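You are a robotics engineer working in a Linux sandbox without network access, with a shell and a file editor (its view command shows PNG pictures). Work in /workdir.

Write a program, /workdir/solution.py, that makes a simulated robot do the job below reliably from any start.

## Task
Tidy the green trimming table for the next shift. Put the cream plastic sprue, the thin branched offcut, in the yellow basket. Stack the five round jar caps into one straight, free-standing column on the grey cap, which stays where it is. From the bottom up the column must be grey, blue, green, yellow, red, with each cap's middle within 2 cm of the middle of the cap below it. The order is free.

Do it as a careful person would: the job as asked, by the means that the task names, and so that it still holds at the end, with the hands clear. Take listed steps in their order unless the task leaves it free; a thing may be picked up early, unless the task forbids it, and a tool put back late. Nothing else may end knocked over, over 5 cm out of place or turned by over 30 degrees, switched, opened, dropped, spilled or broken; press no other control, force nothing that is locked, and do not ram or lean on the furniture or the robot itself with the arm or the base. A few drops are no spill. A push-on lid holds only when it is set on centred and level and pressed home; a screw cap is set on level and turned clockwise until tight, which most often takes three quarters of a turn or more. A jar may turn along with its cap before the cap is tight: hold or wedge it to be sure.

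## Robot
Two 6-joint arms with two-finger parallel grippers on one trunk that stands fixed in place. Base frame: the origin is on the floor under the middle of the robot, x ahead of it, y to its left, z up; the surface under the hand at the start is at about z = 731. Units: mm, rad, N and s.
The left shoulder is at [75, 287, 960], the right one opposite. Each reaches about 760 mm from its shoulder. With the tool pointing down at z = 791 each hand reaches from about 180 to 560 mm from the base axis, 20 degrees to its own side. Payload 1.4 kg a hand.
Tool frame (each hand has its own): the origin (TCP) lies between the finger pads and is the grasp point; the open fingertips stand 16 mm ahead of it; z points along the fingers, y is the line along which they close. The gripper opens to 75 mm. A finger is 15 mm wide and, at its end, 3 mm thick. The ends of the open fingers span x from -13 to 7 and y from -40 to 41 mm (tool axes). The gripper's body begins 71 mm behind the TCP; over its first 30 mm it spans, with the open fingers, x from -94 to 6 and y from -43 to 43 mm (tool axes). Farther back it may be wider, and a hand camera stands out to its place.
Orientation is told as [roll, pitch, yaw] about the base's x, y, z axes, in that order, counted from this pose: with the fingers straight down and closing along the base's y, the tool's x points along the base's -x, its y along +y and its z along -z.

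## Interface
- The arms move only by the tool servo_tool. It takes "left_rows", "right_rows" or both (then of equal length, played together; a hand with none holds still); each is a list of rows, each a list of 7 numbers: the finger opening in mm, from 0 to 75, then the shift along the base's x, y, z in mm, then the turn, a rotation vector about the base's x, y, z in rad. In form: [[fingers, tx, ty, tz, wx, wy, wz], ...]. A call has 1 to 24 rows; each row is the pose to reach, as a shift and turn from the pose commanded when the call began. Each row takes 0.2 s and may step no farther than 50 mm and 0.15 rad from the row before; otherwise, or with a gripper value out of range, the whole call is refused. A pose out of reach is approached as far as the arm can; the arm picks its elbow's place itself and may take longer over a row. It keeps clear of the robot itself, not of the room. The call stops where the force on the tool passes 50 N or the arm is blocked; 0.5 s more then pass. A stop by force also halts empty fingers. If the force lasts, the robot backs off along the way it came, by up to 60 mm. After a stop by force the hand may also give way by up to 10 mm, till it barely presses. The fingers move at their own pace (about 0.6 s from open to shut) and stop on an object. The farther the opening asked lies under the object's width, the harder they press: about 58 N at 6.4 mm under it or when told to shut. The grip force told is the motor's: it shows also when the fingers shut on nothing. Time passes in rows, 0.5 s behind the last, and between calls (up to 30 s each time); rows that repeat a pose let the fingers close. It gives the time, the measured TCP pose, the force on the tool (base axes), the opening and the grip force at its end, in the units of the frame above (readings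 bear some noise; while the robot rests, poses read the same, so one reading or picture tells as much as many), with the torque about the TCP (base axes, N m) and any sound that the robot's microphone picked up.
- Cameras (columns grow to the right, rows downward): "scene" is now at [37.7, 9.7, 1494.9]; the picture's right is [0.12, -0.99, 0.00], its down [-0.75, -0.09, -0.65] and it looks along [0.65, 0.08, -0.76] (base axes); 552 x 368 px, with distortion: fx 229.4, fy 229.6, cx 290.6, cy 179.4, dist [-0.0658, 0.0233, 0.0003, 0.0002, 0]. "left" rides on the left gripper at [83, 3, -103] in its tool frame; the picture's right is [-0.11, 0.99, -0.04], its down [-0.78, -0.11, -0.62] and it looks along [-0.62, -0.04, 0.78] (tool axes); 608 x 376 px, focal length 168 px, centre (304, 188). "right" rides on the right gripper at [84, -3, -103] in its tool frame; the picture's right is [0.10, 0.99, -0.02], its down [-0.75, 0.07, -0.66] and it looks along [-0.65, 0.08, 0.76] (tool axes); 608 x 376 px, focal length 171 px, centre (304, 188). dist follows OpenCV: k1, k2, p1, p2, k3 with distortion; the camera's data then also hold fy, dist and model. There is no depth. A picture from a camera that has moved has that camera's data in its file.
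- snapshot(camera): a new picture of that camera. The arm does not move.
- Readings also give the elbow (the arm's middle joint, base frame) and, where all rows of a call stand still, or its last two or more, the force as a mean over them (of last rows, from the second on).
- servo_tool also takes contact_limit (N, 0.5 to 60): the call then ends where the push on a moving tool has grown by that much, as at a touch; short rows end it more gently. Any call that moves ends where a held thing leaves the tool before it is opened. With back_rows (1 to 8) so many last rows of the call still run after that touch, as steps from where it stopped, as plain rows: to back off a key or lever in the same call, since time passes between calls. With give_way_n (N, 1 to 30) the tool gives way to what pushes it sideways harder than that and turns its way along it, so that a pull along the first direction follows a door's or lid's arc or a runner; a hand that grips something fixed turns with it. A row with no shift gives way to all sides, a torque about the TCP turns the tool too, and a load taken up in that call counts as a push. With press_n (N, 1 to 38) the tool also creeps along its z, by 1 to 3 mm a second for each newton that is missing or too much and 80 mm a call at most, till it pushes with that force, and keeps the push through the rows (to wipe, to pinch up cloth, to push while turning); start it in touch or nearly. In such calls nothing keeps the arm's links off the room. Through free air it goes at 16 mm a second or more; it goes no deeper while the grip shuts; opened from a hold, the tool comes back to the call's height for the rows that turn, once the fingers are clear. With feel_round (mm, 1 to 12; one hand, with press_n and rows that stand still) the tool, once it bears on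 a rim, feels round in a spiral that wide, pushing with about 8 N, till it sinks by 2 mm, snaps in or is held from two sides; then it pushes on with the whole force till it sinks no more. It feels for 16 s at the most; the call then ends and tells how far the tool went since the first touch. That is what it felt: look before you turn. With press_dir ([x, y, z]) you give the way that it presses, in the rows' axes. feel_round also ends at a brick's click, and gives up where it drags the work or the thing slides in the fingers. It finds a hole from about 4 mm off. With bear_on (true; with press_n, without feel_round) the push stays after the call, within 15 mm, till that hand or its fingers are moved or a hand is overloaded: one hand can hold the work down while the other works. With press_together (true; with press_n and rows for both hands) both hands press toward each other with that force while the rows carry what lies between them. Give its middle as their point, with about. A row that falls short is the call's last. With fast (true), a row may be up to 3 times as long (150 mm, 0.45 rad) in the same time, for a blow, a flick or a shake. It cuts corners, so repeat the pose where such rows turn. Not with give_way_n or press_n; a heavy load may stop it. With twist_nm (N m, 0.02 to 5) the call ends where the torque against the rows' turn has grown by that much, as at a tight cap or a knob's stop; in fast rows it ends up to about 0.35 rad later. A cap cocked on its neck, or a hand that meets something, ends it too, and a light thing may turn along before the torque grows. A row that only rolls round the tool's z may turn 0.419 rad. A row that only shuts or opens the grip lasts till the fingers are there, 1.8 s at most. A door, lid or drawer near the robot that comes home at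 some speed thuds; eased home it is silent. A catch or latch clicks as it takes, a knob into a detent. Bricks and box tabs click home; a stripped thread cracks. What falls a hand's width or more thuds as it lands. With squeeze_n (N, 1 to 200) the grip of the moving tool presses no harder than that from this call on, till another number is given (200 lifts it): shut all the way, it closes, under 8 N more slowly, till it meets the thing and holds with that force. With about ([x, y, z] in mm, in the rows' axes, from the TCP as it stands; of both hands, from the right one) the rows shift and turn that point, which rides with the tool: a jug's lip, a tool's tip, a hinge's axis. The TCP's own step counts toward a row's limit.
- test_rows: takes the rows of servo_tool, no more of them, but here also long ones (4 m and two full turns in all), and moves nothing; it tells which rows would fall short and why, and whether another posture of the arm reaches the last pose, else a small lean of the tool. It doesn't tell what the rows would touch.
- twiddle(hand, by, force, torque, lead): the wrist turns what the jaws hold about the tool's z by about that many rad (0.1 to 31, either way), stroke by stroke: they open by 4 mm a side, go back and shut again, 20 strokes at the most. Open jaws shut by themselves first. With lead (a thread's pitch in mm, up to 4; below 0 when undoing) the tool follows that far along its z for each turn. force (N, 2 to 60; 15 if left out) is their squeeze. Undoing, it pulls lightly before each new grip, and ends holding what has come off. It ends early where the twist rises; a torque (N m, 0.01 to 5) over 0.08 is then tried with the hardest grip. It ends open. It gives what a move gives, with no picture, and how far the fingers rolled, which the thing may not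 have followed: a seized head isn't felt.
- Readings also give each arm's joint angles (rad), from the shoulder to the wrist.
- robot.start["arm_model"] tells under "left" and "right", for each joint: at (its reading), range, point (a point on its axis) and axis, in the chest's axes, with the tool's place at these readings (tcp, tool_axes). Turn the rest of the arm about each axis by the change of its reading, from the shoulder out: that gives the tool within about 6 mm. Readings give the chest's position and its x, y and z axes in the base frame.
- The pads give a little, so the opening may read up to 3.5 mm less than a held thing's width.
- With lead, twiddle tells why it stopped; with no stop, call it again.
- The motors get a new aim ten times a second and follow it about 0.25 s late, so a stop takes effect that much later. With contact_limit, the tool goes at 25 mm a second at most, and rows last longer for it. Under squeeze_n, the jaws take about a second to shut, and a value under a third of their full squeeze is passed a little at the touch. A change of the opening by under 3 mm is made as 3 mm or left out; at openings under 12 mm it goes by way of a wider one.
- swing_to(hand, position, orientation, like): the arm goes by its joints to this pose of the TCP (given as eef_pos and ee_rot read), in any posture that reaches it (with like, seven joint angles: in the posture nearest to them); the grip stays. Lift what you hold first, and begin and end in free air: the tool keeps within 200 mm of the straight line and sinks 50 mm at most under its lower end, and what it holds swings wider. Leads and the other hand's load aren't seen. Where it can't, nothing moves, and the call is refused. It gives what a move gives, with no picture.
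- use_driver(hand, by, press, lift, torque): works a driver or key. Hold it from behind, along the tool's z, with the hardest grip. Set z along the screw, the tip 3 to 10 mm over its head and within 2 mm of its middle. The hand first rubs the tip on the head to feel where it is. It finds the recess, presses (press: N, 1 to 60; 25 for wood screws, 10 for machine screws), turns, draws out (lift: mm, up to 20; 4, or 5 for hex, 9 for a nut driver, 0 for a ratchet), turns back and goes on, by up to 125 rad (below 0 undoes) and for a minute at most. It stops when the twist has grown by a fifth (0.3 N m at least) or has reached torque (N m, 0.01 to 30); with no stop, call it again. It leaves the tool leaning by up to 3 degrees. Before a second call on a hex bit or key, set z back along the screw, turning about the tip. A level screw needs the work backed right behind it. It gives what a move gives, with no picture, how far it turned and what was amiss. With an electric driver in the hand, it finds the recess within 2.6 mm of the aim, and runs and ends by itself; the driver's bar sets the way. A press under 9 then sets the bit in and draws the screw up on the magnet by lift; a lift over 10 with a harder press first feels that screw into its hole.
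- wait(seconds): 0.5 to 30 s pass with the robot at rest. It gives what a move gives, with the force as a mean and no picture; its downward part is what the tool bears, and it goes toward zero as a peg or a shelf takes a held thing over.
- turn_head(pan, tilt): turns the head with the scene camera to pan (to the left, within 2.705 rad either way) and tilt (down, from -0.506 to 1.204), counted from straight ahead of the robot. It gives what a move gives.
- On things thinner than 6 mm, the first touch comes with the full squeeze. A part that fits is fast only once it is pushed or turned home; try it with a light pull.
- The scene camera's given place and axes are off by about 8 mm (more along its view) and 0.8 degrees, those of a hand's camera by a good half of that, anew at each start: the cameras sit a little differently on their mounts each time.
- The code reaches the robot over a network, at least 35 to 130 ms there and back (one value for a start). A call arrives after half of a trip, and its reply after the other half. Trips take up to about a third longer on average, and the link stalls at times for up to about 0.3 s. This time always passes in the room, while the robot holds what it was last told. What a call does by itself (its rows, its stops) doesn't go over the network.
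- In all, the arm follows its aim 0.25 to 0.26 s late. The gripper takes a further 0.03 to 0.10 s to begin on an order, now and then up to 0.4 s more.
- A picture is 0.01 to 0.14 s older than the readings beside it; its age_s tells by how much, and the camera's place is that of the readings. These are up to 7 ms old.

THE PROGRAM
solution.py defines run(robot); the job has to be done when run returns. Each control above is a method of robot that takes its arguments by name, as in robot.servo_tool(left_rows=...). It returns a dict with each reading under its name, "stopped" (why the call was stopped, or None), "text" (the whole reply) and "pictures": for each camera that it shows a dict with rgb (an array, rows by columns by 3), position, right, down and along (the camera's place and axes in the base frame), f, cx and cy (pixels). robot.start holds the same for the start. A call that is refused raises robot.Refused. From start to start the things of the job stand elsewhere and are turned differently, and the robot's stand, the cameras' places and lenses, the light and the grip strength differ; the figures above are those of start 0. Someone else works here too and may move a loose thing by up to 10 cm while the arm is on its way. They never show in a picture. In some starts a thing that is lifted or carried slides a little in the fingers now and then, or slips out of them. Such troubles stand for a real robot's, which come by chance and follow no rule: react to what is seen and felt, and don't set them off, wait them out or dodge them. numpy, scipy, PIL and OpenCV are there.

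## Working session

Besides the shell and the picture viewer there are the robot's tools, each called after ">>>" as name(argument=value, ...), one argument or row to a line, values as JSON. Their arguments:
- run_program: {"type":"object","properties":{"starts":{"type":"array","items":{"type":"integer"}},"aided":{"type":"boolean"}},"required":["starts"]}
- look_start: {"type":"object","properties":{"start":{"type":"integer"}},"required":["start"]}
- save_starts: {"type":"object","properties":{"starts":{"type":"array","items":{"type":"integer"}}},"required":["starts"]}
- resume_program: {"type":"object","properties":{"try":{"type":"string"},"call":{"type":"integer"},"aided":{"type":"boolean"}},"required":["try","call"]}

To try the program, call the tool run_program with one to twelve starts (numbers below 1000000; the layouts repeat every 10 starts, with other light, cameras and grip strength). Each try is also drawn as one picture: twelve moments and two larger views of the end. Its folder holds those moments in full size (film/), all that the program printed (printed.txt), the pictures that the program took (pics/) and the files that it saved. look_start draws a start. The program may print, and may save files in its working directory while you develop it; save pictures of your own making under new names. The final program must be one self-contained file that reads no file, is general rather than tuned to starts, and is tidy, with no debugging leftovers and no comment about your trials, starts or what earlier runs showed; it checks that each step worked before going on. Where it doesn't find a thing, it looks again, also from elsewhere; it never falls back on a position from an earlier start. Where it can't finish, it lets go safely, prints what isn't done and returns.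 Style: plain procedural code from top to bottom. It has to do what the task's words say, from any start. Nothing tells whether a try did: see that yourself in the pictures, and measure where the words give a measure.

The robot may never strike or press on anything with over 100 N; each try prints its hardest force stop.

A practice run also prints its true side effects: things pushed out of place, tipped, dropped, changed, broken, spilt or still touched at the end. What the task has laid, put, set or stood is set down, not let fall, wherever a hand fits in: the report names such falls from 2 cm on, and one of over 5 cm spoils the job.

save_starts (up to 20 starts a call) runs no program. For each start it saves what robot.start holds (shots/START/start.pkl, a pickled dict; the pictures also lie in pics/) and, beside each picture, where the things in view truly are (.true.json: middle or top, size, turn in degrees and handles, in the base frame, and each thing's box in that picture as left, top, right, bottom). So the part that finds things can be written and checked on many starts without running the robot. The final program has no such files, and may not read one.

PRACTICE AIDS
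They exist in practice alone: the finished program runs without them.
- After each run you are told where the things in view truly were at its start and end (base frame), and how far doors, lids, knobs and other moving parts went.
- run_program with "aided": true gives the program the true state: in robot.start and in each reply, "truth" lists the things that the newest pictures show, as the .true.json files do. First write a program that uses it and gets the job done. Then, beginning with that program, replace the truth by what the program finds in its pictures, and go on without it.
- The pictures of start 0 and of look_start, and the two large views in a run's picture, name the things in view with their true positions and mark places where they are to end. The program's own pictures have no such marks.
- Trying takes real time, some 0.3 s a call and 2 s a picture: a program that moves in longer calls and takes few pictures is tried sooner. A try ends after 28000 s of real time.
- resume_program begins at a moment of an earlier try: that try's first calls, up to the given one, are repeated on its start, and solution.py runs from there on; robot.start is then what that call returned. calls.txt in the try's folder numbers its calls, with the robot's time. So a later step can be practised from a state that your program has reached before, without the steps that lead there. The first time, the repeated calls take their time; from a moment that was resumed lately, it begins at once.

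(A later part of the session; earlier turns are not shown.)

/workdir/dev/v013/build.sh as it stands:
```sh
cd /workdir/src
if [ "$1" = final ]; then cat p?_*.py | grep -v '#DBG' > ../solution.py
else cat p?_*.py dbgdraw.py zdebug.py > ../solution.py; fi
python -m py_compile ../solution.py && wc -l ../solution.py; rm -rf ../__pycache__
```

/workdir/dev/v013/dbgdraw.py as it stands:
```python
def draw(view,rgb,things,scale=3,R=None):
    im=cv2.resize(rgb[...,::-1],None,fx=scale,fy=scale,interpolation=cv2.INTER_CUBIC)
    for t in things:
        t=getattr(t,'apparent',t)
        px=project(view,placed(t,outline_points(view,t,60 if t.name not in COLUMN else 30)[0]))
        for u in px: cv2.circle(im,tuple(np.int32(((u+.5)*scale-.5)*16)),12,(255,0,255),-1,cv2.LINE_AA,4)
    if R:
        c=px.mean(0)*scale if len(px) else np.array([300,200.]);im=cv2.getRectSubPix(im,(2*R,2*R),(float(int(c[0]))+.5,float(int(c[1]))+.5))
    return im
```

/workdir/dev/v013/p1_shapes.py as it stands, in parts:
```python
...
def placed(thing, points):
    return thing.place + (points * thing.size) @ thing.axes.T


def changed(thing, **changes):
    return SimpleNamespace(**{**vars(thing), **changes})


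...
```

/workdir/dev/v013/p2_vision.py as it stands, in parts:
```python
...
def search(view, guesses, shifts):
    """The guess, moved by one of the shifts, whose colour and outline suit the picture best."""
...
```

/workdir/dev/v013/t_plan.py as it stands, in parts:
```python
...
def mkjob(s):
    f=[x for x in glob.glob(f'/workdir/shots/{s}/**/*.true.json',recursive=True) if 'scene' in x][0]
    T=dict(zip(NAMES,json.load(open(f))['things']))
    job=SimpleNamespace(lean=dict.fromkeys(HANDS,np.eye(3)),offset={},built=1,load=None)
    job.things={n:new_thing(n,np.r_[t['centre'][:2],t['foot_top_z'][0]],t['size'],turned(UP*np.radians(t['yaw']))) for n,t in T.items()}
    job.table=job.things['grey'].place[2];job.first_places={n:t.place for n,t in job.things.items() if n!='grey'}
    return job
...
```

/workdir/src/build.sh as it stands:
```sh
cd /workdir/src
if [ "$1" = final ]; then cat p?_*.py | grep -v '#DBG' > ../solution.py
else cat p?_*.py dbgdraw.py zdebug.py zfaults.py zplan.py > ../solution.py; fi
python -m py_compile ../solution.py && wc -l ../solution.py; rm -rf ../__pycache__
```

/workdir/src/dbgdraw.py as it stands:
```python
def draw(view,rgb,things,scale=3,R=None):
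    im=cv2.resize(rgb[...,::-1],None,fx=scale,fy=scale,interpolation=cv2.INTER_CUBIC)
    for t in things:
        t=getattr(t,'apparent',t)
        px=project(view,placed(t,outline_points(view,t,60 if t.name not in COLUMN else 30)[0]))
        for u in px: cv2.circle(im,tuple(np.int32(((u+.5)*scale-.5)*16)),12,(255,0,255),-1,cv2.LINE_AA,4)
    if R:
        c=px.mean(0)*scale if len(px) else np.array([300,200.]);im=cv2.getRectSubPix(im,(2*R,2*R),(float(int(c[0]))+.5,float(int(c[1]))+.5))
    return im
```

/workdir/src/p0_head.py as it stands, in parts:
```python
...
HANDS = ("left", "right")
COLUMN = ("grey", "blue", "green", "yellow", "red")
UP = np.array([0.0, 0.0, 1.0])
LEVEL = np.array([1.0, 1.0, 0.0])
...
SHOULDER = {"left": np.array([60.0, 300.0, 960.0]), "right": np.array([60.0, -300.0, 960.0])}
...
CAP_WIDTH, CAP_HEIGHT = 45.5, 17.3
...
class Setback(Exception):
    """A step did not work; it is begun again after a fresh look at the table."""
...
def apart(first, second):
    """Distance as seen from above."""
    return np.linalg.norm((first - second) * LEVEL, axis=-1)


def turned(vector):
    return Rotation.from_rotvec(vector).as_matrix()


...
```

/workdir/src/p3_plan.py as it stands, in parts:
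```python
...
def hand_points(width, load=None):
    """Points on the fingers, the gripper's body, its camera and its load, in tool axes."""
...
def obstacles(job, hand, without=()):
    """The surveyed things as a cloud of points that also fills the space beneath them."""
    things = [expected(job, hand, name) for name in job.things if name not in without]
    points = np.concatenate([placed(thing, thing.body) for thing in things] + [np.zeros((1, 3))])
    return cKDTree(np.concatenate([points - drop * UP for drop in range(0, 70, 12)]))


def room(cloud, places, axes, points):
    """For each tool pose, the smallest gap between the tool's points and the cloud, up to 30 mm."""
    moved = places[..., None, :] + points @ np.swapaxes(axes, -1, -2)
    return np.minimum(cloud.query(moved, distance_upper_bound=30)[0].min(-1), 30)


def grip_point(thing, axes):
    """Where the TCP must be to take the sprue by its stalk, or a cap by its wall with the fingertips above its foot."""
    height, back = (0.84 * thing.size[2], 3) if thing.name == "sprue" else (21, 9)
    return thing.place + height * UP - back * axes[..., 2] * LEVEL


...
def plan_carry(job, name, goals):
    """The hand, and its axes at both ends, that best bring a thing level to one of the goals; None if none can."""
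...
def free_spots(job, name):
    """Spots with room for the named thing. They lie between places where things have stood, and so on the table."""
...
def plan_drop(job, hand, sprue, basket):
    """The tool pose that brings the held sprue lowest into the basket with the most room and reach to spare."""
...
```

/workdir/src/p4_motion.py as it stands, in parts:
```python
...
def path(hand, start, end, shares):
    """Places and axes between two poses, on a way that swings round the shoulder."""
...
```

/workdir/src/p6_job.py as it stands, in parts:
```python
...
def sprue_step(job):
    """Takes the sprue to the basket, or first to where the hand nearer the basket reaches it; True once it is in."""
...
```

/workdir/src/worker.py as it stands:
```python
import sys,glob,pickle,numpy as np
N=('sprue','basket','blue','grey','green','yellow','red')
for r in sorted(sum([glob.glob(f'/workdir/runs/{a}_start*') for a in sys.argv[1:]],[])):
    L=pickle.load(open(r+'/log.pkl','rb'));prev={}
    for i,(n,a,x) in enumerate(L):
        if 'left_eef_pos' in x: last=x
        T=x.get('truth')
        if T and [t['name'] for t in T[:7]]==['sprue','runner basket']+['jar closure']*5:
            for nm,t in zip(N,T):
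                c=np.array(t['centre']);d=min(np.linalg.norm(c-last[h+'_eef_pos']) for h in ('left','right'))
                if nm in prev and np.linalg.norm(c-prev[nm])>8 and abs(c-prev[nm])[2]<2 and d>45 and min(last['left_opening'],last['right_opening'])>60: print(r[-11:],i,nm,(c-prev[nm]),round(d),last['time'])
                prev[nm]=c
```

>>> run_program(
  starts=[100,101,102,103,104,105,106,107,108,109],
)

```text
start 100: the program ran to its end; ended at 351 s after 227 calls; force stops 0; side effects: none; picture: runs/017_start100/film.png
truly, at the start (base frame, mm): sprue middle [558.0, -78.0, 754.0], turned 54.0 degrees; runner basket middle [734.0, 93.0, 760.0], turned -153.0 degrees; jar closure middle [644.0, 265.0, 739.0], turned -88.0 degrees; jar closure middle [485.0, 84.0, 739.0], turned 20.0 degrees; jar closure middle [404.0, -54.0, 739.0], turned 145.0 degrees; jar closure middle [294.0, -106.0, 739.0], turned 61.0 degrees; jar closure middle [408.0, -180.0, 739.0], turned -119.0 degrees
truly, at the end (base frame, mm): sprue middle [713.0, 84.0, 756.0], turned 83.0 degrees; runner basket middle [734.0, 93.0, 760.0], turned -153.0 degrees; jar closure middle [487.0, 82.0, 756.0], turned -118.0 degrees; jar closure middle [485.0, 84.0, 739.0], turned 20.0 degrees; jar closure middle [487.0, 82.0, 774.0], turned 165.0 degrees; jar closure middle [489.0, 83.0, 791.0], turned 94.0 degrees; jar closure middle [487.0, 83.0, 808.0], turned -92.0 degrees; table two lamp switch middle [392.0, -631.0, 790.0], turned to 0.0 degrees (shut 0.0, open 90.0); first piece clipboard middle [509.0, -571.0, 1031.0], turned -134.0 degrees; work sheet clipboard middle [685.0, -388.0, 1031.0], turned -134.0 degrees
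truly, parts that move: table two lamp switch turns from 0 (shut) to 90 (open) degrees: 0 at the start, 0 to 0 on the way, 0 at the end
Looking again: the left hand does not see the blue cap where it was

start 101: the program ran to its end; ended at 354 s after 225 calls; force stops 0; side effects: none; picture: runs/017_start101/film.png
truly, at the start (base frame, mm): sprue middle [523.0, -43.0, 745.0], turned 58.0 degrees; runner basket middle [749.0, 110.0, 749.0], turned 110.0 degrees; jar closure middle [533.0, 204.0, 729.0], turned 27.0 degrees; jar closure middle [539.0, 65.0, 729.0], turned -7.0 degrees; jar closure middle [419.0, -35.0, 729.0], turned 4.0 degrees; jar closure middle [358.0, -92.0, 729.0], turned -110.0 degrees; jar closure middle [343.0, -207.0, 729.0], turned -59.0 degrees; work sheet clipboard middle [666.0, -370.0, 1018.0], turned -133.0 degrees; first piece clipboard middle [495.0, -555.0, 1018.0], turned -133.0 degrees
truly, at the end (base frame, mm): sprue middle [740.0, 134.0, 748.0], turned 88.0 degrees; runner basket middle [749.0, 110.0, 749.0], turned 110.0 degrees; jar closure middle [540.0, 64.0, 746.0], turned 12.0 degrees; jar closure middle [539.0, 65.0, 729.0], turned -7.0 degrees; jar closure middle [544.0, 63.0, 763.0], turned 20.0 degrees; jar closure middle [545.0, 63.0, 780.0], turned -84.0 degrees; jar closure middle [544.0, 66.0, 798.0], turned -25.0 degrees; table two lamp switch middle [379.0, -618.0, 779.0], turned to 0.0 degrees (shut 0.0, open 90.0); first piece clipboard middle [495.0, -555.0, 1018.0], turned -133.0 degrees; work sheet clipboard middle [666.0, -370.0, 1018.0], turned -133.0 degrees
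truly, parts that move: table two lamp switch turns from 0 (shut) to 90 (open) degrees: 0 at the start, 0 to 0 on the way, 0 at the end

start 102: the program ran to its end; ended at 359 s after 235 calls; force stops 0; side effects: none; picture: runs/017_start102/film.png
truly, at the start (base frame, mm): sprue middle [579.0, -69.0, 794.0], turned -68.0 degrees; runner basket middle [791.0, 105.0, 797.0], turned 40.0 degrees; jar closure middle [584.0, 273.0, 779.0], turned -165.0 degrees; jar closure middle [508.0, 114.0, 779.0], turned 110.0 degrees; jar closure middle [453.0, 185.0, 779.0], turned -64.0 degrees; jar closure middle [267.0, -41.0, 779.0], turned -37.0 degrees; jar closure middle [417.0, -70.0, 779.0], turned 158.0 degrees
truly, at the end (base frame, mm): sprue middle [755.0, 82.0, 797.0], turned -47.0 degrees; runner basket middle [791.0, 105.0, 797.0], turned 40.0 degrees; jar closure middle [510.0, 112.0, 797.0], turned -175.0 degrees; jar closure middle [508.0, 113.0, 779.0], turned 110.0 degrees; jar closure middle [507.0, 112.0, 815.0], turned -68.0 degrees; jar closure middle [504.0, 114.0, 833.0], turned 10.0 degrees; jar closure middle [502.0, 114.0, 851.0], turned -179.0 degrees; first piece clipboard middle [529.0, -503.0, 1082.0], turned -131.0 degrees; work sheet clipboard middle [690.0, -315.0, 1082.0], turned -131.0 degrees
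truly, parts that move: table two lamp switch turns from 0 (shut) to 90 (open) degrees: 0 at the start, 0 to 0 on the way, 0 at the end
Looking again: the left hand does not see the blue cap where it was

start 103: the program ran to its end; ended at 368 s after 234 calls; force stops 0; side effects: none; picture: runs/017_start103/film.png
truly, at the start (base frame, mm): sprue middle [474.0, -55.0, 744.0], turned 61.0 degrees; runner basket middle [695.0, -11.0, 751.0], turned -33.0 degrees; jar closure middle [542.0, 157.0, 731.0], turned 76.0 degrees; jar closure middle [487.0, 96.0, 731.0], turned 72.0 degrees; jar closure middle [358.0, -21.0, 731.0], turned 161.0 degrees; jar closure middle [346.0, -95.0, 731.0], turned -21.0 degrees; jar closure middle [441.0, -209.0, 731.0], turned -49.0 degrees
truly, at the end (base frame, mm): sprue middle [660.0, 8.0, 747.0], turned 63.0 degrees; runner basket middle [695.0, -11.0, 751.0], turned -33.0 degrees; jar closure middle [488.0, 97.0, 747.0], turned 66.0 degrees; jar closure middle [488.0, 95.0, 731.0], turned 72.0 degrees; jar closure middle [487.0, 99.0, 765.0], turned -177.0 degrees; jar closure middle [485.0, 101.0, 782.0], turned 8.0 degrees; jar closure middle [486.0, 101.0, 799.0], turned -19.0 degrees; table two lamp switch middle [441.0, -647.0, 781.0], turned to 0.0 degrees (shut 0.0, open 90.0); first piece clipboard middle [550.0, -577.0, 1018.0], turned -129.0 degrees; work sheet clipboard middle [707.0, -382.0, 1018.0], turned -129.0 degrees
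truly, parts that move: table two lamp switch turns from 0 (shut) to 90 (open) degrees: 0 at the start, 0 to 0 on the way, 0 at the end

start 104: the program ran to its end; ended at 354 s after 229 calls; force stops 0; side effects: none; picture: runs/017_start104/film.png
truly, at the start (base frame, mm): sprue middle [482.0, -199.0, 756.0], turned -84.0 degrees; runner basket middle [775.0, 137.0, 761.0], turned 20.0 degrees; jar closure middle [484.0, 189.0, 742.0], turned -70.0 degrees; jar closure middle [585.0, 90.0, 742.0], turned 147.0 degrees; jar closure middle [474.0, 40.0, 742.0], turned -143.0 degrees; jar closure middle [334.0, -23.0, 742.0], turned 116.0 degrees; jar closure middle [376.0, -99.0, 742.0], turned 53.0 degrees; table two lamp switch middle [426.0, -613.0, 792.0], turned to 0.0 degrees (shut 0.0, open 90.0); first piece clipboard middle [538.0, -546.0, 1030.0], turned -131.0 degrees
truly, at the end (base frame, mm): sprue middle [761.0, 138.0, 759.0], turned -24.0 degrees; runner basket middle [775.0, 137.0, 761.0], turned 20.0 degrees; jar closure middle [585.0, 90.0, 759.0], turned -76.0 degrees; jar closure middle [586.0, 90.0, 742.0], turned 148.0 degrees; jar closure middle [585.0, 90.0, 776.0], turned -133.0 degrees; jar closure middle [585.0, 90.0, 793.0], turned 144.0 degrees; jar closure middle [584.0, 92.0, 810.0], turned 80.0 degrees; table two lamp switch middle [426.0, -613.0, 792.0], turned to 0.0 degrees (shut 0.0, open 90.0); first piece clipboard middle [538.0, -546.0, 1030.0], turned -131.0 degrees; work sheet clipboard middle [702.0, -356.0, 1030.0], turned -131.0 degrees
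truly, parts that move: table two lamp switch turns from 0 (shut) to 90 (open) degrees: 0 at the start, 0 to 0 on the way, 0 at the end

start 105: the program ran to its end; ended at 360 s after 233 calls; force stops 0; side effects: none; picture: runs/017_start105/film.png
truly, at the start (base frame, mm): sprue middle [486.0, 7.0, 734.0], turned -91.0 degrees; runner basket middle [522.0, 247.0, 740.0], turned 45.0 degrees; jar closure middle [270.0, 1.0, 720.0], turned -175.0 degrees; jar closure middle [306.0, 86.0, 720.0], turned -26.0 degrees; jar closure middle [363.0, -24.0, 720.0], turned 37.0 degrees; jar closure middle [404.0, -253.0, 720.0], turned 112.0 degrees; jar closure middle [305.0, -122.0, 720.0], turned 2.0 degrees
truly, at the end (base frame, mm): sprue middle [499.0, 217.0, 737.0], turned -62.0 degrees; runner basket middle [524.0, 246.0, 740.0], turned 45.0 degrees; jar closure middle [305.0, 84.0, 737.0], turned 177.0 degrees; jar closure middle [307.0, 86.0, 720.0], turned -26.0 degrees; jar closure middle [303.0, 82.0, 754.0], turned 52.0 degrees; jar closure middle [302.0, 83.0, 771.0], turned 162.0 degrees; jar closure middle [302.0, 87.0, 788.0], turned 8.0 degrees

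start 106: the program ran to its end; ended at 350 s after 235 calls; force stops 0; side effects: none; picture: runs/017_start106/film.png
truly, at the start (base frame, mm): sprue middle [458.0, -98.0, 765.0], turned -100.0 degrees; runner basket middle [731.0, 45.0, 772.0], turned -71.0 degrees; jar closure middle [583.0, 153.0, 751.0], turned -32.0 degrees; jar closure middle [470.0, 116.0, 751.0], turned -144.0 degrees; jar closure middle [413.0, 28.0, 751.0], turned -145.0 degrees; jar closure middle [347.0, -66.0, 751.0], turned -62.0 degrees; jar closure middle [437.0, -224.0, 751.0], turned -178.0 degrees
truly, at the end (base frame, mm): sprue middle [706.0, 79.0, 768.0], turned -67.0 degrees; runner basket middle [731.0, 45.0, 772.0], turned -71.0 degrees; jar closure middle [470.0, 117.0, 768.0], turned -42.0 degrees; jar closure middle [470.0, 116.0, 751.0], turned -144.0 degrees; jar closure middle [471.0, 118.0, 786.0], turned -132.0 degrees; jar closure middle [470.0, 119.0, 804.0], turned -34.0 degrees; jar closure middle [467.0, 115.0, 822.0], turned -144.0 degrees; table two lamp switch middle [408.0, -633.0, 803.0], turned to -0.0 degrees (shut 0.0, open 90.0); first piece clipboard middle [522.0, -569.0, 1049.0], turned -132.0 degrees; work sheet clipboard middle [691.0, -385.0, 1049.0], turned -132.0 degrees
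truly, parts that move: table two lamp switch turns from 0 (shut) to 90 (open) degrees: -0 at the start, -0 to -0 on the way, -0 at the end

start 107: the program ran to its end; ended at 350 s after 233 calls; force stops 0; side effects: none; picture: runs/017_start107/film.png
truly, at the start (base frame, mm): sprue middle [478.0, -283.0, 754.0], turned 125.0 degrees; runner basket middle [717.0, -58.0, 758.0], turned -134.0 degrees; jar closure middle [570.0, 99.0, 740.0], turned -160.0 degrees; jar closure middle [458.0, -2.0, 740.0], turned 90.0 degrees; jar closure middle [408.0, -84.0, 740.0], turned 169.0 degrees; jar closure middle [296.0, -233.0, 740.0], turned -37.0 degrees; jar closure middle [442.0, -193.0, 740.0], turned 172.0 degrees; work sheet clipboard middle [599.0, -493.0, 1030.0], turned -141.0 degrees; first piece clipboard middle [410.0, -648.0, 1031.0], turned -141.0 degrees
truly, at the end (base frame, mm): sprue middle [690.0, -77.0, 757.0], turned 142.0 degrees; runner basket middle [717.0, -58.0, 758.0], turned -134.0 degrees; jar closure middle [455.0, -3.0, 757.0], turned -173.0 degrees; jar closure middle [458.0, -2.0, 740.0], turned 91.0 degrees; jar closure middle [455.0, -3.0, 774.0], turned -179.0 degrees; jar closure middle [455.0, -2.0, 792.0], turned -7.0 degrees; jar closure middle [453.0, -4.0, 809.0], turned -165.0 degrees; first piece clipboard middle [410.0, -648.0, 1031.0], turned -141.0 degrees; table two lamp switch middle [291.0, -693.0, 791.0], turned to 0.0 degrees (shut 0.0, open 90.0); work sheet clipboard middle [599.0, -493.0, 1030.0], turned -141.0 degrees
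truly, parts that move: table two lamp switch turns from 0 (shut) to 90 (open) degrees: 0 at the start, 0 to 0 on the way, 0 at the end

start 108: the program ran to its end; ended at 358 s after 239 calls; force stops 0; side effects: none; picture: runs/017_start108/film.png
truly, at the start (base frame, mm): sprue middle [564.0, -86.0, 726.0], turned 150.0 degrees; runner basket middle [692.0, 63.0, 731.0], turned 156.0 degrees; jar closure middle [501.0, 178.0, 711.0], turned 76.0 degrees; jar closure middle [478.0, 30.0, 711.0], turned -39.0 degrees; jar closure middle [364.0, 59.0, 711.0], turned 46.0 degrees; jar closure middle [315.0, -15.0, 711.0], turned 103.0 degrees; jar closure middle [408.0, -189.0, 711.0], turned -108.0 degrees; work sheet clipboard middle [648.0, -347.0, 989.0], turned -129.0 degrees; first piece clipboard middle [494.0, -534.0, 989.0], turned -129.0 degrees
truly, at the end (base frame, mm): sprue middle [676.0, 79.0, 729.0], turned 168.0 degrees; runner basket middle [692.0, 63.0, 731.0], turned 156.0 degrees; jar closure middle [477.0, 30.0, 727.0], turned 59.0 degrees; jar closure middle [478.0, 29.0, 711.0], turned -39.0 degrees; jar closure middle [475.0, 31.0, 744.0], turned 42.0 degrees; jar closure middle [474.0, 31.0, 760.0], turned 120.0 degrees; jar closure middle [472.0, 29.0, 777.0], turned -87.0 degrees; table two lamp switch middle [387.0, -601.0, 760.0], turned to 0.0 degrees (shut 0.0, open 90.0); first piece clipboard middle [494.0, -534.0, 989.0], turned -129.0 degrees; work sheet clipboard middle [648.0, -347.0, 989.0], turned -129.0 degrees
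truly, parts that move: table two lamp switch turns from 0 (shut) to 90 (open) degrees: 0 at the start, 0 to 0 on the way, 0 at the end
Looking again: the left hand does not see the green cap where it was

start 109: the program ran to its end; ended at 369 s after 236 calls; force stops 0; side effects: none; picture: runs/017_start109/film.png
truly, at the start (base frame, mm): sprue middle [583.0, -203.0, 753.0], turned 16.0 degrees; runner basket middle [709.0, -16.0, 760.0], turned 105.0 degrees; jar closure middle [565.0, 119.0, 740.0], turned 112.0 degrees; jar closure middle [422.0, 42.0, 740.0], turned 64.0 degrees; jar closure middle [422.0, -152.0, 740.0], turned 124.0 degrees; jar closure middle [402.0, -45.0, 740.0], turned 56.0 degrees; jar closure middle [266.0, -198.0, 740.0], turned 168.0 degrees; work sheet clipboard middle [584.0, -482.0, 1031.0], turned -142.0 degrees
truly, at the end (base frame, mm): sprue middle [730.0, -49.0, 756.0], turned 21.0 degrees; runner basket middle [709.0, -16.0, 760.0], turned 105.0 degrees; jar closure middle [422.0, 44.0, 757.0], turned 99.0 degrees; jar closure middle [423.0, 42.0, 739.0], turned 64.0 degrees; jar closure middle [420.0, 43.0, 774.0], turned 145.0 degrees; jar closure middle [418.0, 43.0, 791.0], turned 62.0 degrees; jar closure middle [416.0, 45.0, 809.0], turned -161.0 degrees; first piece clipboard middle [385.0, -639.0, 1031.0], turned -142.0 degrees; table two lamp switch middle [260.0, -682.0, 791.0], turned to 0.0 degrees (shut 0.0, open 90.0); work sheet clipboard middle [584.0, -482.0, 1031.0], turned -142.0 degrees
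truly, parts that move: table two lamp switch turns from 0 (shut) to 90 (open) degrees: 0 at the start, 0 to 0 on the way, 0 at the end
```

```bash
cp /workdir/solution.py /workdir/dev/solution_017.py; cp -r /workdir/src /workdir/dev/v017
```

```text
(no output)
```

View /workdir/runs/017_start105/film.png

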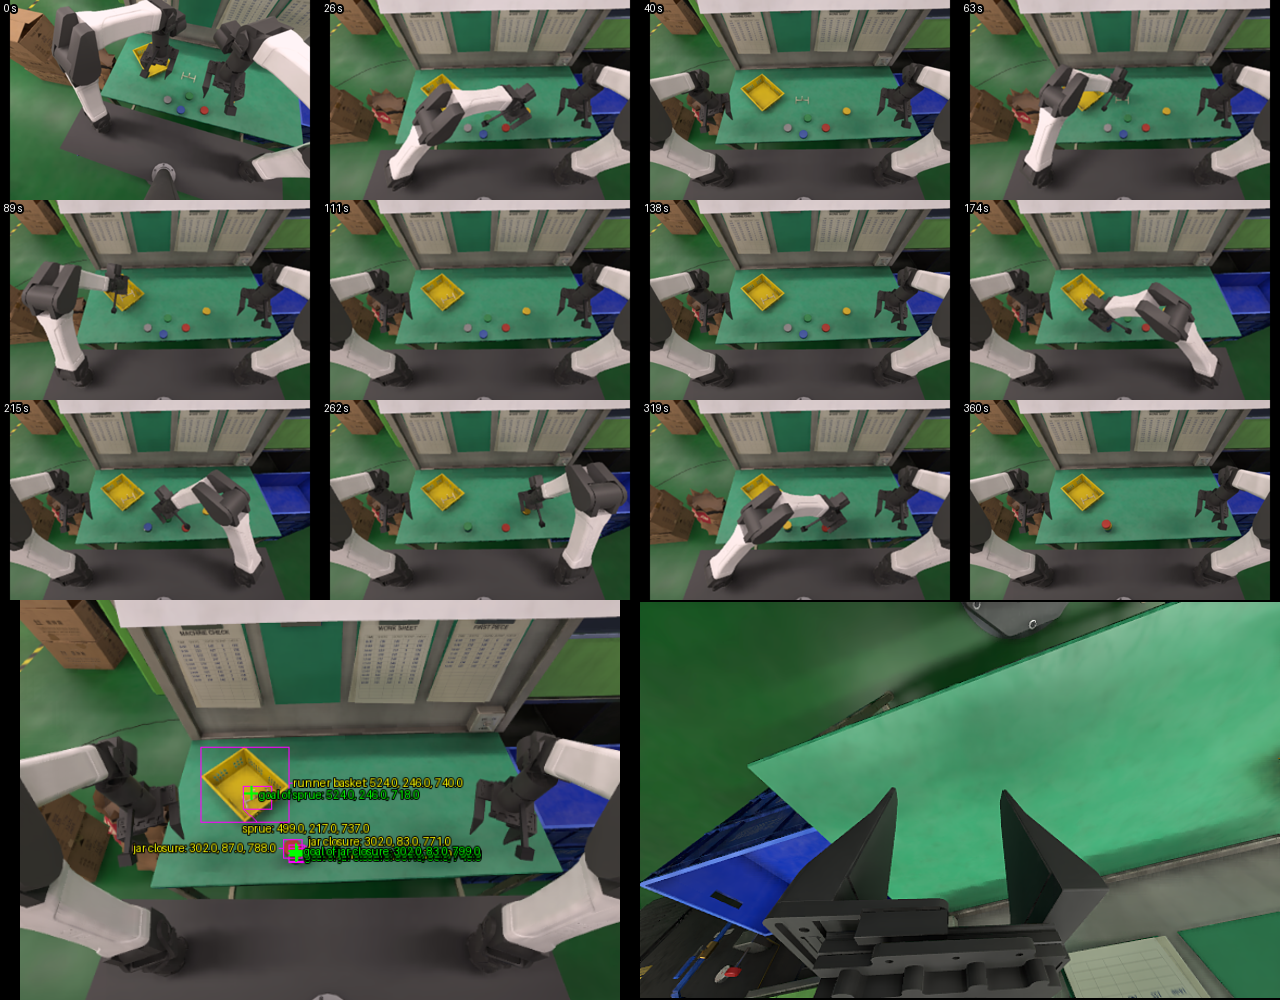

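```bash
cd /workdir/src && sh build.sh && cat > t_rand.py <<'E'
import os,sys;os.chdir('/tmp');sys.path.insert(0,'/workdir/src')
import t_plan
from t_plan import *
from multiprocessing import Pool
def one(seed):
    g=np.random.default_rng(seed);job=mkjob(seed%10);out=[]
    t_plan.note=lambda *a: out.append('fall %.0f gap %.0f in %.0f'%(a[8],a[2],a[4]))
    R=turned(UP*g.uniform(-.15,.15));k=g.uniform(.96,1.04);dz=g.uniform(695,785)-job.table;job.table+=dz
    for t in job.things.values(): t.place=(R@t.place)*[k,k,1]+dz*UP;t.axes=turned(UP*g.uniform(0,6.3))
    for n,t in job.things.items():
        p=t.place
        for _ in range(200):
            t.place=p+g.uniform(-1,1,3)*LEVEL*(20 if n=='basket' else 30 if n in('grey','sprue') else 80)
            o=np.concatenate([placed(u,u.body) for u in job.things.values() if u is not t])
            if apart(placed(t,t.body)[::3,None],o[::2]).min()>14 and t.place[0]>225: break
    job.first_places={n:t.place for n,t in job.things.items()};job.offset=dict.fromkeys(HANDS,0);job.sprue_stowed=False
    def aside(job,name):
        p=plan_carry(job,name,free_spots(job,name))
        if p is None: raise Setback(f'no aside {name} {job.things[name].place.round()}')
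        job.things[name].place=p.goal;out.append('aside '+name)
    def pick(job,hand,s): a=job.safe_spot[2];job.load=changed(s,place=(s.place-grip_point(s,a))@a,axes=a.T@s.axes);job.things.pop('sprue')
    def put(job,hand,tilt): plan_drop(job,hand,job.load,job.things['basket']);job.sprue_stowed=True
    vars(t_plan).update(put_aside=aside,approach=lambda job,h,n,a:job.things[n],pick_up=pick,set_in_basket=put)
    out.append('bd %.0f'%min(apart(job.things['basket'].place,SHOULDER[h]) for h in HANDS))
    try:
        if not any(sprue_step(job) for _ in range(4)): out.append('FAIL loop')
    except Setback as e: out.append(f'FAIL {e}')
    job.things.pop('sprue',0)
    for k,n in enumerate(COLUMN[1:]):
        goal=job.things[COLUMN[k]].place+CAP_HEIGHT*UP;p=plan_carry(job,n,goal[None])
        try:
            if p is None: aside(job,n);p=plan_carry(job,n,goal[None])
            if p is None: out.append(f'FAIL {n} {goal.round()}')
            else:
                gap=room(obstacles(job,p.hand,[n]),grip_point(job.things[n],p.pick),p.pick,hand_points(68))
                if gap<7: out.append(f'TIGHT {n} {gap:.0f}')
        except Setback as e: out.append(f'FAIL {e}')
        job.things[n].place=goal
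    return seed,round(job.table),out
with Pool(os.cpu_count()) as P: R=P.map(one,range(200))
for r in R:
    s=str(r)
    if 'FAIL' in s or 'TIGHT' in s: print(s)
import re
F=np.array([[float(x) for x in m.groups()] for r in R if (m:=re.search(r"bd (\d+).*fall (\S+) gap (\d+) in (\d+)",str(r)))])
for a,b in ((0,700),(700,730),(730,760),(760,790),(790,900)):
    f=F[(F[:,0]>=a)&(F[:,0]<b)]
    if len(f): print(a,len(f),'fall max',f[:,1].max(),'gap min',f[:,2].min(),'in min',f[:,3].min())
print(sum('aside' in str(r) for r in R))
E
nproc; OMP_NUM_THREADS=1 timeout 560 python t_rand.py
```

```text
1026 ../solution.py
2multiprocessing.pool.RemoteTraceback: 
"""
Traceback (most recent call last):
  File "/workdir/src/t_rand.py", line 26, in one
    if not any(sprue_step(job) for _ in range(4)): out.append('FAIL loop')
           ~~~^^^^^^^^^^^^^^^^^^^^^^^^^^^^^^^^^^^
  File "/workdir/src/t_rand.py", line 26, in <genexpr>
    if not any(sprue_step(job) for _ in range(4)): out.append('FAIL loop')
               ~~~~~~~~~~^^^^^
  File "<string>", line 179, in sprue_step
  File "/workdir/src/t_rand.py", line 7, in <lambda>
    t_plan.note=lambda *a: out.append('fall %.0f gap %.0f in %.0f'%(a[8],a[2],a[4]))
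                                                                    ~^^^
IndexError: tuple index out of range
"""

The above exception was the direct cause of the following exception:

Traceback (most recent call last):
  File "/workdir/src/t_rand.py", line 40, in <module>
    with Pool(os.cpu_count()) as P: R=P.map(one,range(200))
                                      ~~~~~^^^^^^^^^^^^^^^^
IndexError: tuple index out of range
```

>>> run_program(
  starts=[105,62,65,74],
  aided=true,
)

```text
start 105: the program ran to its end; ended at 377 s after 246 calls; force stops 0; side effects: none; picture: runs/018_start105/film.png
truly, at the start (base frame, mm): sprue middle [486.0, 7.0, 734.0], turned -91.0 degrees; runner basket middle [522.0, 247.0, 740.0], turned 45.0 degrees; jar closure middle [270.0, 1.0, 720.0], turned -175.0 degrees; jar closure middle [306.0, 86.0, 720.0], turned -26.0 degrees; jar closure middle [363.0, -24.0, 720.0], turned 37.0 degrees; jar closure middle [404.0, -253.0, 720.0], turned 112.0 degrees; jar closure middle [305.0, -122.0, 720.0], turned 2.0 degrees
truly, at the end (base frame, mm): sprue middle [499.0, 222.0, 737.0], turned -62.0 degrees; runner basket middle [522.0, 247.0, 740.0], turned 45.0 degrees; jar closure middle [305.0, 82.0, 737.0], turned -167.0 degrees; jar closure middle [306.0, 86.0, 720.0], turned -26.0 degrees; jar closure middle [304.0, 81.0, 754.0], turned 51.0 degrees; jar closure middle [305.0, 82.0, 771.0], turned 161.0 degrees; jar closure middle [304.0, 86.0, 788.0], turned 9.0 degrees
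Looking again: the right hand does not see the blue cap where it was

start 62: the program ran to its end; ended at 333 s after 232 calls; force stops 0; side effects: none; picture: runs/018_start62/film.png
truly, at the start (base frame, mm): sprue middle [579.0, -69.0, 794.0], turned -68.0 degrees; runner basket middle [791.0, 105.0, 797.0], turned 40.0 degrees; jar closure middle [584.0, 273.0, 779.0], turned -165.0 degrees; jar closure middle [508.0, 114.0, 779.0], turned 110.0 degrees; jar closure middle [453.0, 185.0, 779.0], turned -64.0 degrees; jar closure middle [267.0, -41.0, 779.0], turned -37.0 degrees; jar closure middle [417.0, -70.0, 779.0], turned 158.0 degrees
truly, at the end (base frame, mm): sprue middle [754.0, 79.0, 797.0], turned -49.0 degrees; runner basket middle [791.0, 105.0, 797.0], turned 40.0 degrees; jar closure middle [505.0, 114.0, 797.0], turned 175.0 degrees; jar closure middle [508.0, 114.0, 779.0], turned 110.0 degrees; jar closure middle [504.0, 114.0, 815.0], turned -25.0 degrees; jar closure middle [503.0, 115.0, 833.0], turned 10.0 degrees; jar closure middle [502.0, 119.0, 851.0], turned -179.0 degrees; table two lamp switch middle [420.0, -571.0, 832.0], turned to 0.0 degrees (shut 0.0, open 90.0); first piece clipboard middle [529.0, -503.0, 1082.0], turned -131.0 degrees; work sheet clipboard middle [690.0, -315.0, 1082.0], turned -131.0 degrees
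truly, parts that move: table two lamp switch turns from 0 (shut) to 90 (open) degrees: 0 at the start, 0 to 0 on the way, 0 at the end
Looking again: the left hand does not see the green cap where it was

start 65: the program ran to its end; ended at 348 s after 236 calls; force stops 0; side effects: none; picture: runs/018_start65/film.png
truly, at the start (base frame, mm): sprue middle [486.0, 7.0, 734.0], turned -91.0 degrees; runner basket middle [522.0, 247.0, 740.0], turned 45.0 degrees; jar closure middle [270.0, 1.0, 720.0], turned -175.0 degrees; jar closure middle [306.0, 86.0, 720.0], turned -26.0 degrees; jar closure middle [363.0, -24.0, 720.0], turned 37.0 degrees; jar closure middle [404.0, -253.0, 720.0], turned 112.0 degrees; jar closure middle [305.0, -122.0, 720.0], turned 2.0 degrees; machine check clipboard middle [767.0, 307.0, 1005.0], turned -89.0 degrees; work sheet clipboard middle [780.0, -189.0, 1005.0], turned -89.0 degrees; empty clipboard middle [774.0, 59.0, 1005.0], turned -89.0 degrees
truly, at the end (base frame, mm): sprue middle [493.0, 220.0, 737.0], turned -57.0 degrees; runner basket middle [522.0, 247.0, 740.0], turned 45.0 degrees; jar closure middle [306.0, 88.0, 737.0], turned -162.0 degrees; jar closure middle [306.0, 86.0, 720.0], turned -26.0 degrees; jar closure middle [306.0, 89.0, 754.0], turned 52.0 degrees; jar closure middle [306.0, 89.0, 771.0], turned 162.0 degrees; jar closure middle [305.0, 93.0, 788.0], turned 10.0 degrees

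start 74: the program ran to its end; ended at 339 s after 222 calls; force stops 0; side effects: none; picture: runs/018_start74/film.png
truly, at the start (base frame, mm): sprue middle [482.0, -199.0, 756.0], turned -84.0 degrees; runner basket middle [775.0, 137.0, 761.0], turned 20.0 degrees; jar closure middle [484.0, 189.0, 742.0], turned -70.0 degrees; jar closure middle [585.0, 90.0, 742.0], turned 147.0 degrees; jar closure middle [474.0, 40.0, 742.0], turned -143.0 degrees; jar closure middle [334.0, -23.0, 742.0], turned 116.0 degrees; jar closure middle [376.0, -99.0, 742.0], turned 53.0 degrees; table two lamp switch middle [426.0, -613.0, 792.0], turned to 0.0 degrees (shut 0.0, open 90.0); first piece clipboard middle [538.0, -546.0, 1030.0], turned -131.0 degrees
truly, at the end (base frame, mm): sprue middle [755.0, 139.0, 759.0], turned -31.0 degrees; runner basket middle [775.0, 137.0, 761.0], turned 20.0 degrees; jar closure middle [582.0, 90.0, 759.0], turned -76.0 degrees; jar closure middle [585.0, 90.0, 742.0], turned 147.0 degrees; jar closure middle [581.0, 90.0, 776.0], turned -134.0 degrees; jar closure middle [581.0, 91.0, 793.0], turned 143.0 degrees; jar closure middle [578.0, 92.0, 810.0], turned 82.0 degrees; table two lamp switch middle [426.0, -613.0, 792.0], turned to 0.0 degrees (shut 0.0, open 90.0); first piece clipboard middle [538.0, -546.0, 1030.0], turned -131.0 degrees; work sheet clipboard middle [702.0, -356.0, 1030.0], turned -131.0 degrees
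truly, parts that move: table two lamp switch turns from 0 (shut) to 90 (open) degrees: 0 at the start, 0 to 0 on the way, 0 at the end
```

```bash
cd /workdir/src && sed -i "s/t_plan.note=lambda \*a: out/t_plan.note=lambda *a: a[0]=='drop' and out/" t_rand.py && OMP_NUM_THREADS=1 timeout 570 python t_rand.py 2>&1 | tail -40 | cut -c1-170
```

```text
(20, 706, ['bd 714', 'fall 5 gap 21 in 30', 'TIGHT blue 3'])
(32, 729, ['bd 809', 'FAIL no place in the basket is within reach'])
(102, 769, ['bd 788', 'FAIL no place in the basket is within reach'])
(109, 763, ['bd 721', 'fall 13 gap 21 in 31', 'TIGHT blue 1'])
(112, 767, ['bd 816', 'FAIL no place in the basket is within reach'])
(129, 776, ['bd 696', 'fall 10 gap 21 in 31', 'TIGHT blue 2'])
(132, 762, ['bd 824', 'FAIL no place in the basket is within reach'])
0 102 fall max 13.0 gap min 15.0 in min 25.0
700 59 fall max 17.0 gap min 15.0 in min 24.0
730 21 fall max 24.0 gap min 11.0 in min 9.0
760 11 fall max 28.0 gap min 9.0 in min 7.0
790 3 fall max 35.0 gap min 11.0 in min 5.0
6
```

```bash
cd /workdir/runs/017_start105 && python - <<'E'
import glob,cv2,numpy as np
for f in sorted(glob.glob('pics/*_scene.png'))[1:]:
    lab=cv2.cvtColor(cv2.imread(f).astype(np.float32)/255,cv2.COLOR_BGR2Lab)[120:215,130:240]
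    w=np.clip((lab[...,2]+lab[...,1]-0)/25,0,1);y,x=np.mgrid[:w.shape[0],:w.shape[1]]
    print(f[5:8],round(w.sum()),round((w*x).sum()/w.sum(),2),round((w*y).sum()/w.sum(),2),end=' | ')
E
echo; ls pics | grep "left.png" | tr '\n' ' '; sed -n 36,58p calls.txt | cut -c1-150; cd /workdir/src; python worker.py 018; python res.py 018
```

```text
005 3746 68.45 45.79 | 019 3674 69.66 45.5 | 022 3675 69.64 45.52 | 074 3667 69.67 45.11 | 077 3666 69.66 45.11 | 089 3668 69.66 45.13 | 091 3667 69.66 45.12 | 135 3669 69.61 45.15 | 178 3668 69.62 45.13 | 220 3665 69.66 45.13 | 266 3682 69.35 45.29 | 
000_left.png 008_left.png 010_left.png 012_left.png 028_left.png 030_left.png 052_left.png 225_left.png 227_left.png 245_left.png 247_left.png 260_left.png 36 71.1 s servo_tool
37 72.7 s servo_tool
38 74.9 s servo_tool
39 77.9 s servo_tool
40 79.3 s servo_tool
41 79.3 s snapshot
42 82.7 s servo_tool
43 84.3 s servo_tool
44 85.3 s servo_tool
45 86.6 s servo_tool
46 88.0 s servo_tool
47 89.4 s servo_tool
48 90.8 s servo_tool
49 92.0 s servo_tool
50 92.9 s servo_tool
51 93.9 s servo_tool
52 94.9 s servo_tool
53 95.9 s servo_tool
54 96.9 s servo_tool
55 98.5 s servo_tool
56 101.2 s servo_tool
57 104.2 s servo_tool
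58 105.3 s turn_head
18_start105 67 blue [ 35. -38.   0.] 76 122.0
018_start62 101 green [58. -5.  0.] 87 161.1
018_start105 offs [4 1 1 4] dz [17 17 17 17] tot 2 grey 0 bask 0 spr [-23 -25  -3] seat 3 1 1 1 | gap 24 inside 30 fall 1 [68] SETBACK the right hand does not see the blue cap where  
018_start62 offs [3 1 1 4] dz [18 18 18 18] tot 8 grey 0 bask 0 spr [-37 -26   0] seat 1 1 1 1 | gap 17 inside 25 fall 20 [102] SETBACK the left hand does not see the green cap where 
018_start65 offs [2 1 0 4] dz [17 17 17 17] tot 7 grey 0 bask 0 spr [-29 -27  -3] seat 2 0 1 1 | gap 22 inside 30 fall 1  
018_start74 offs [3 1 1 3] dz [17 17 17 17] tot 7 grey 0 bask 0 spr [-20   2  -2] seat 1 1 1 1 | gap 17 inside 26 fall 10  
```

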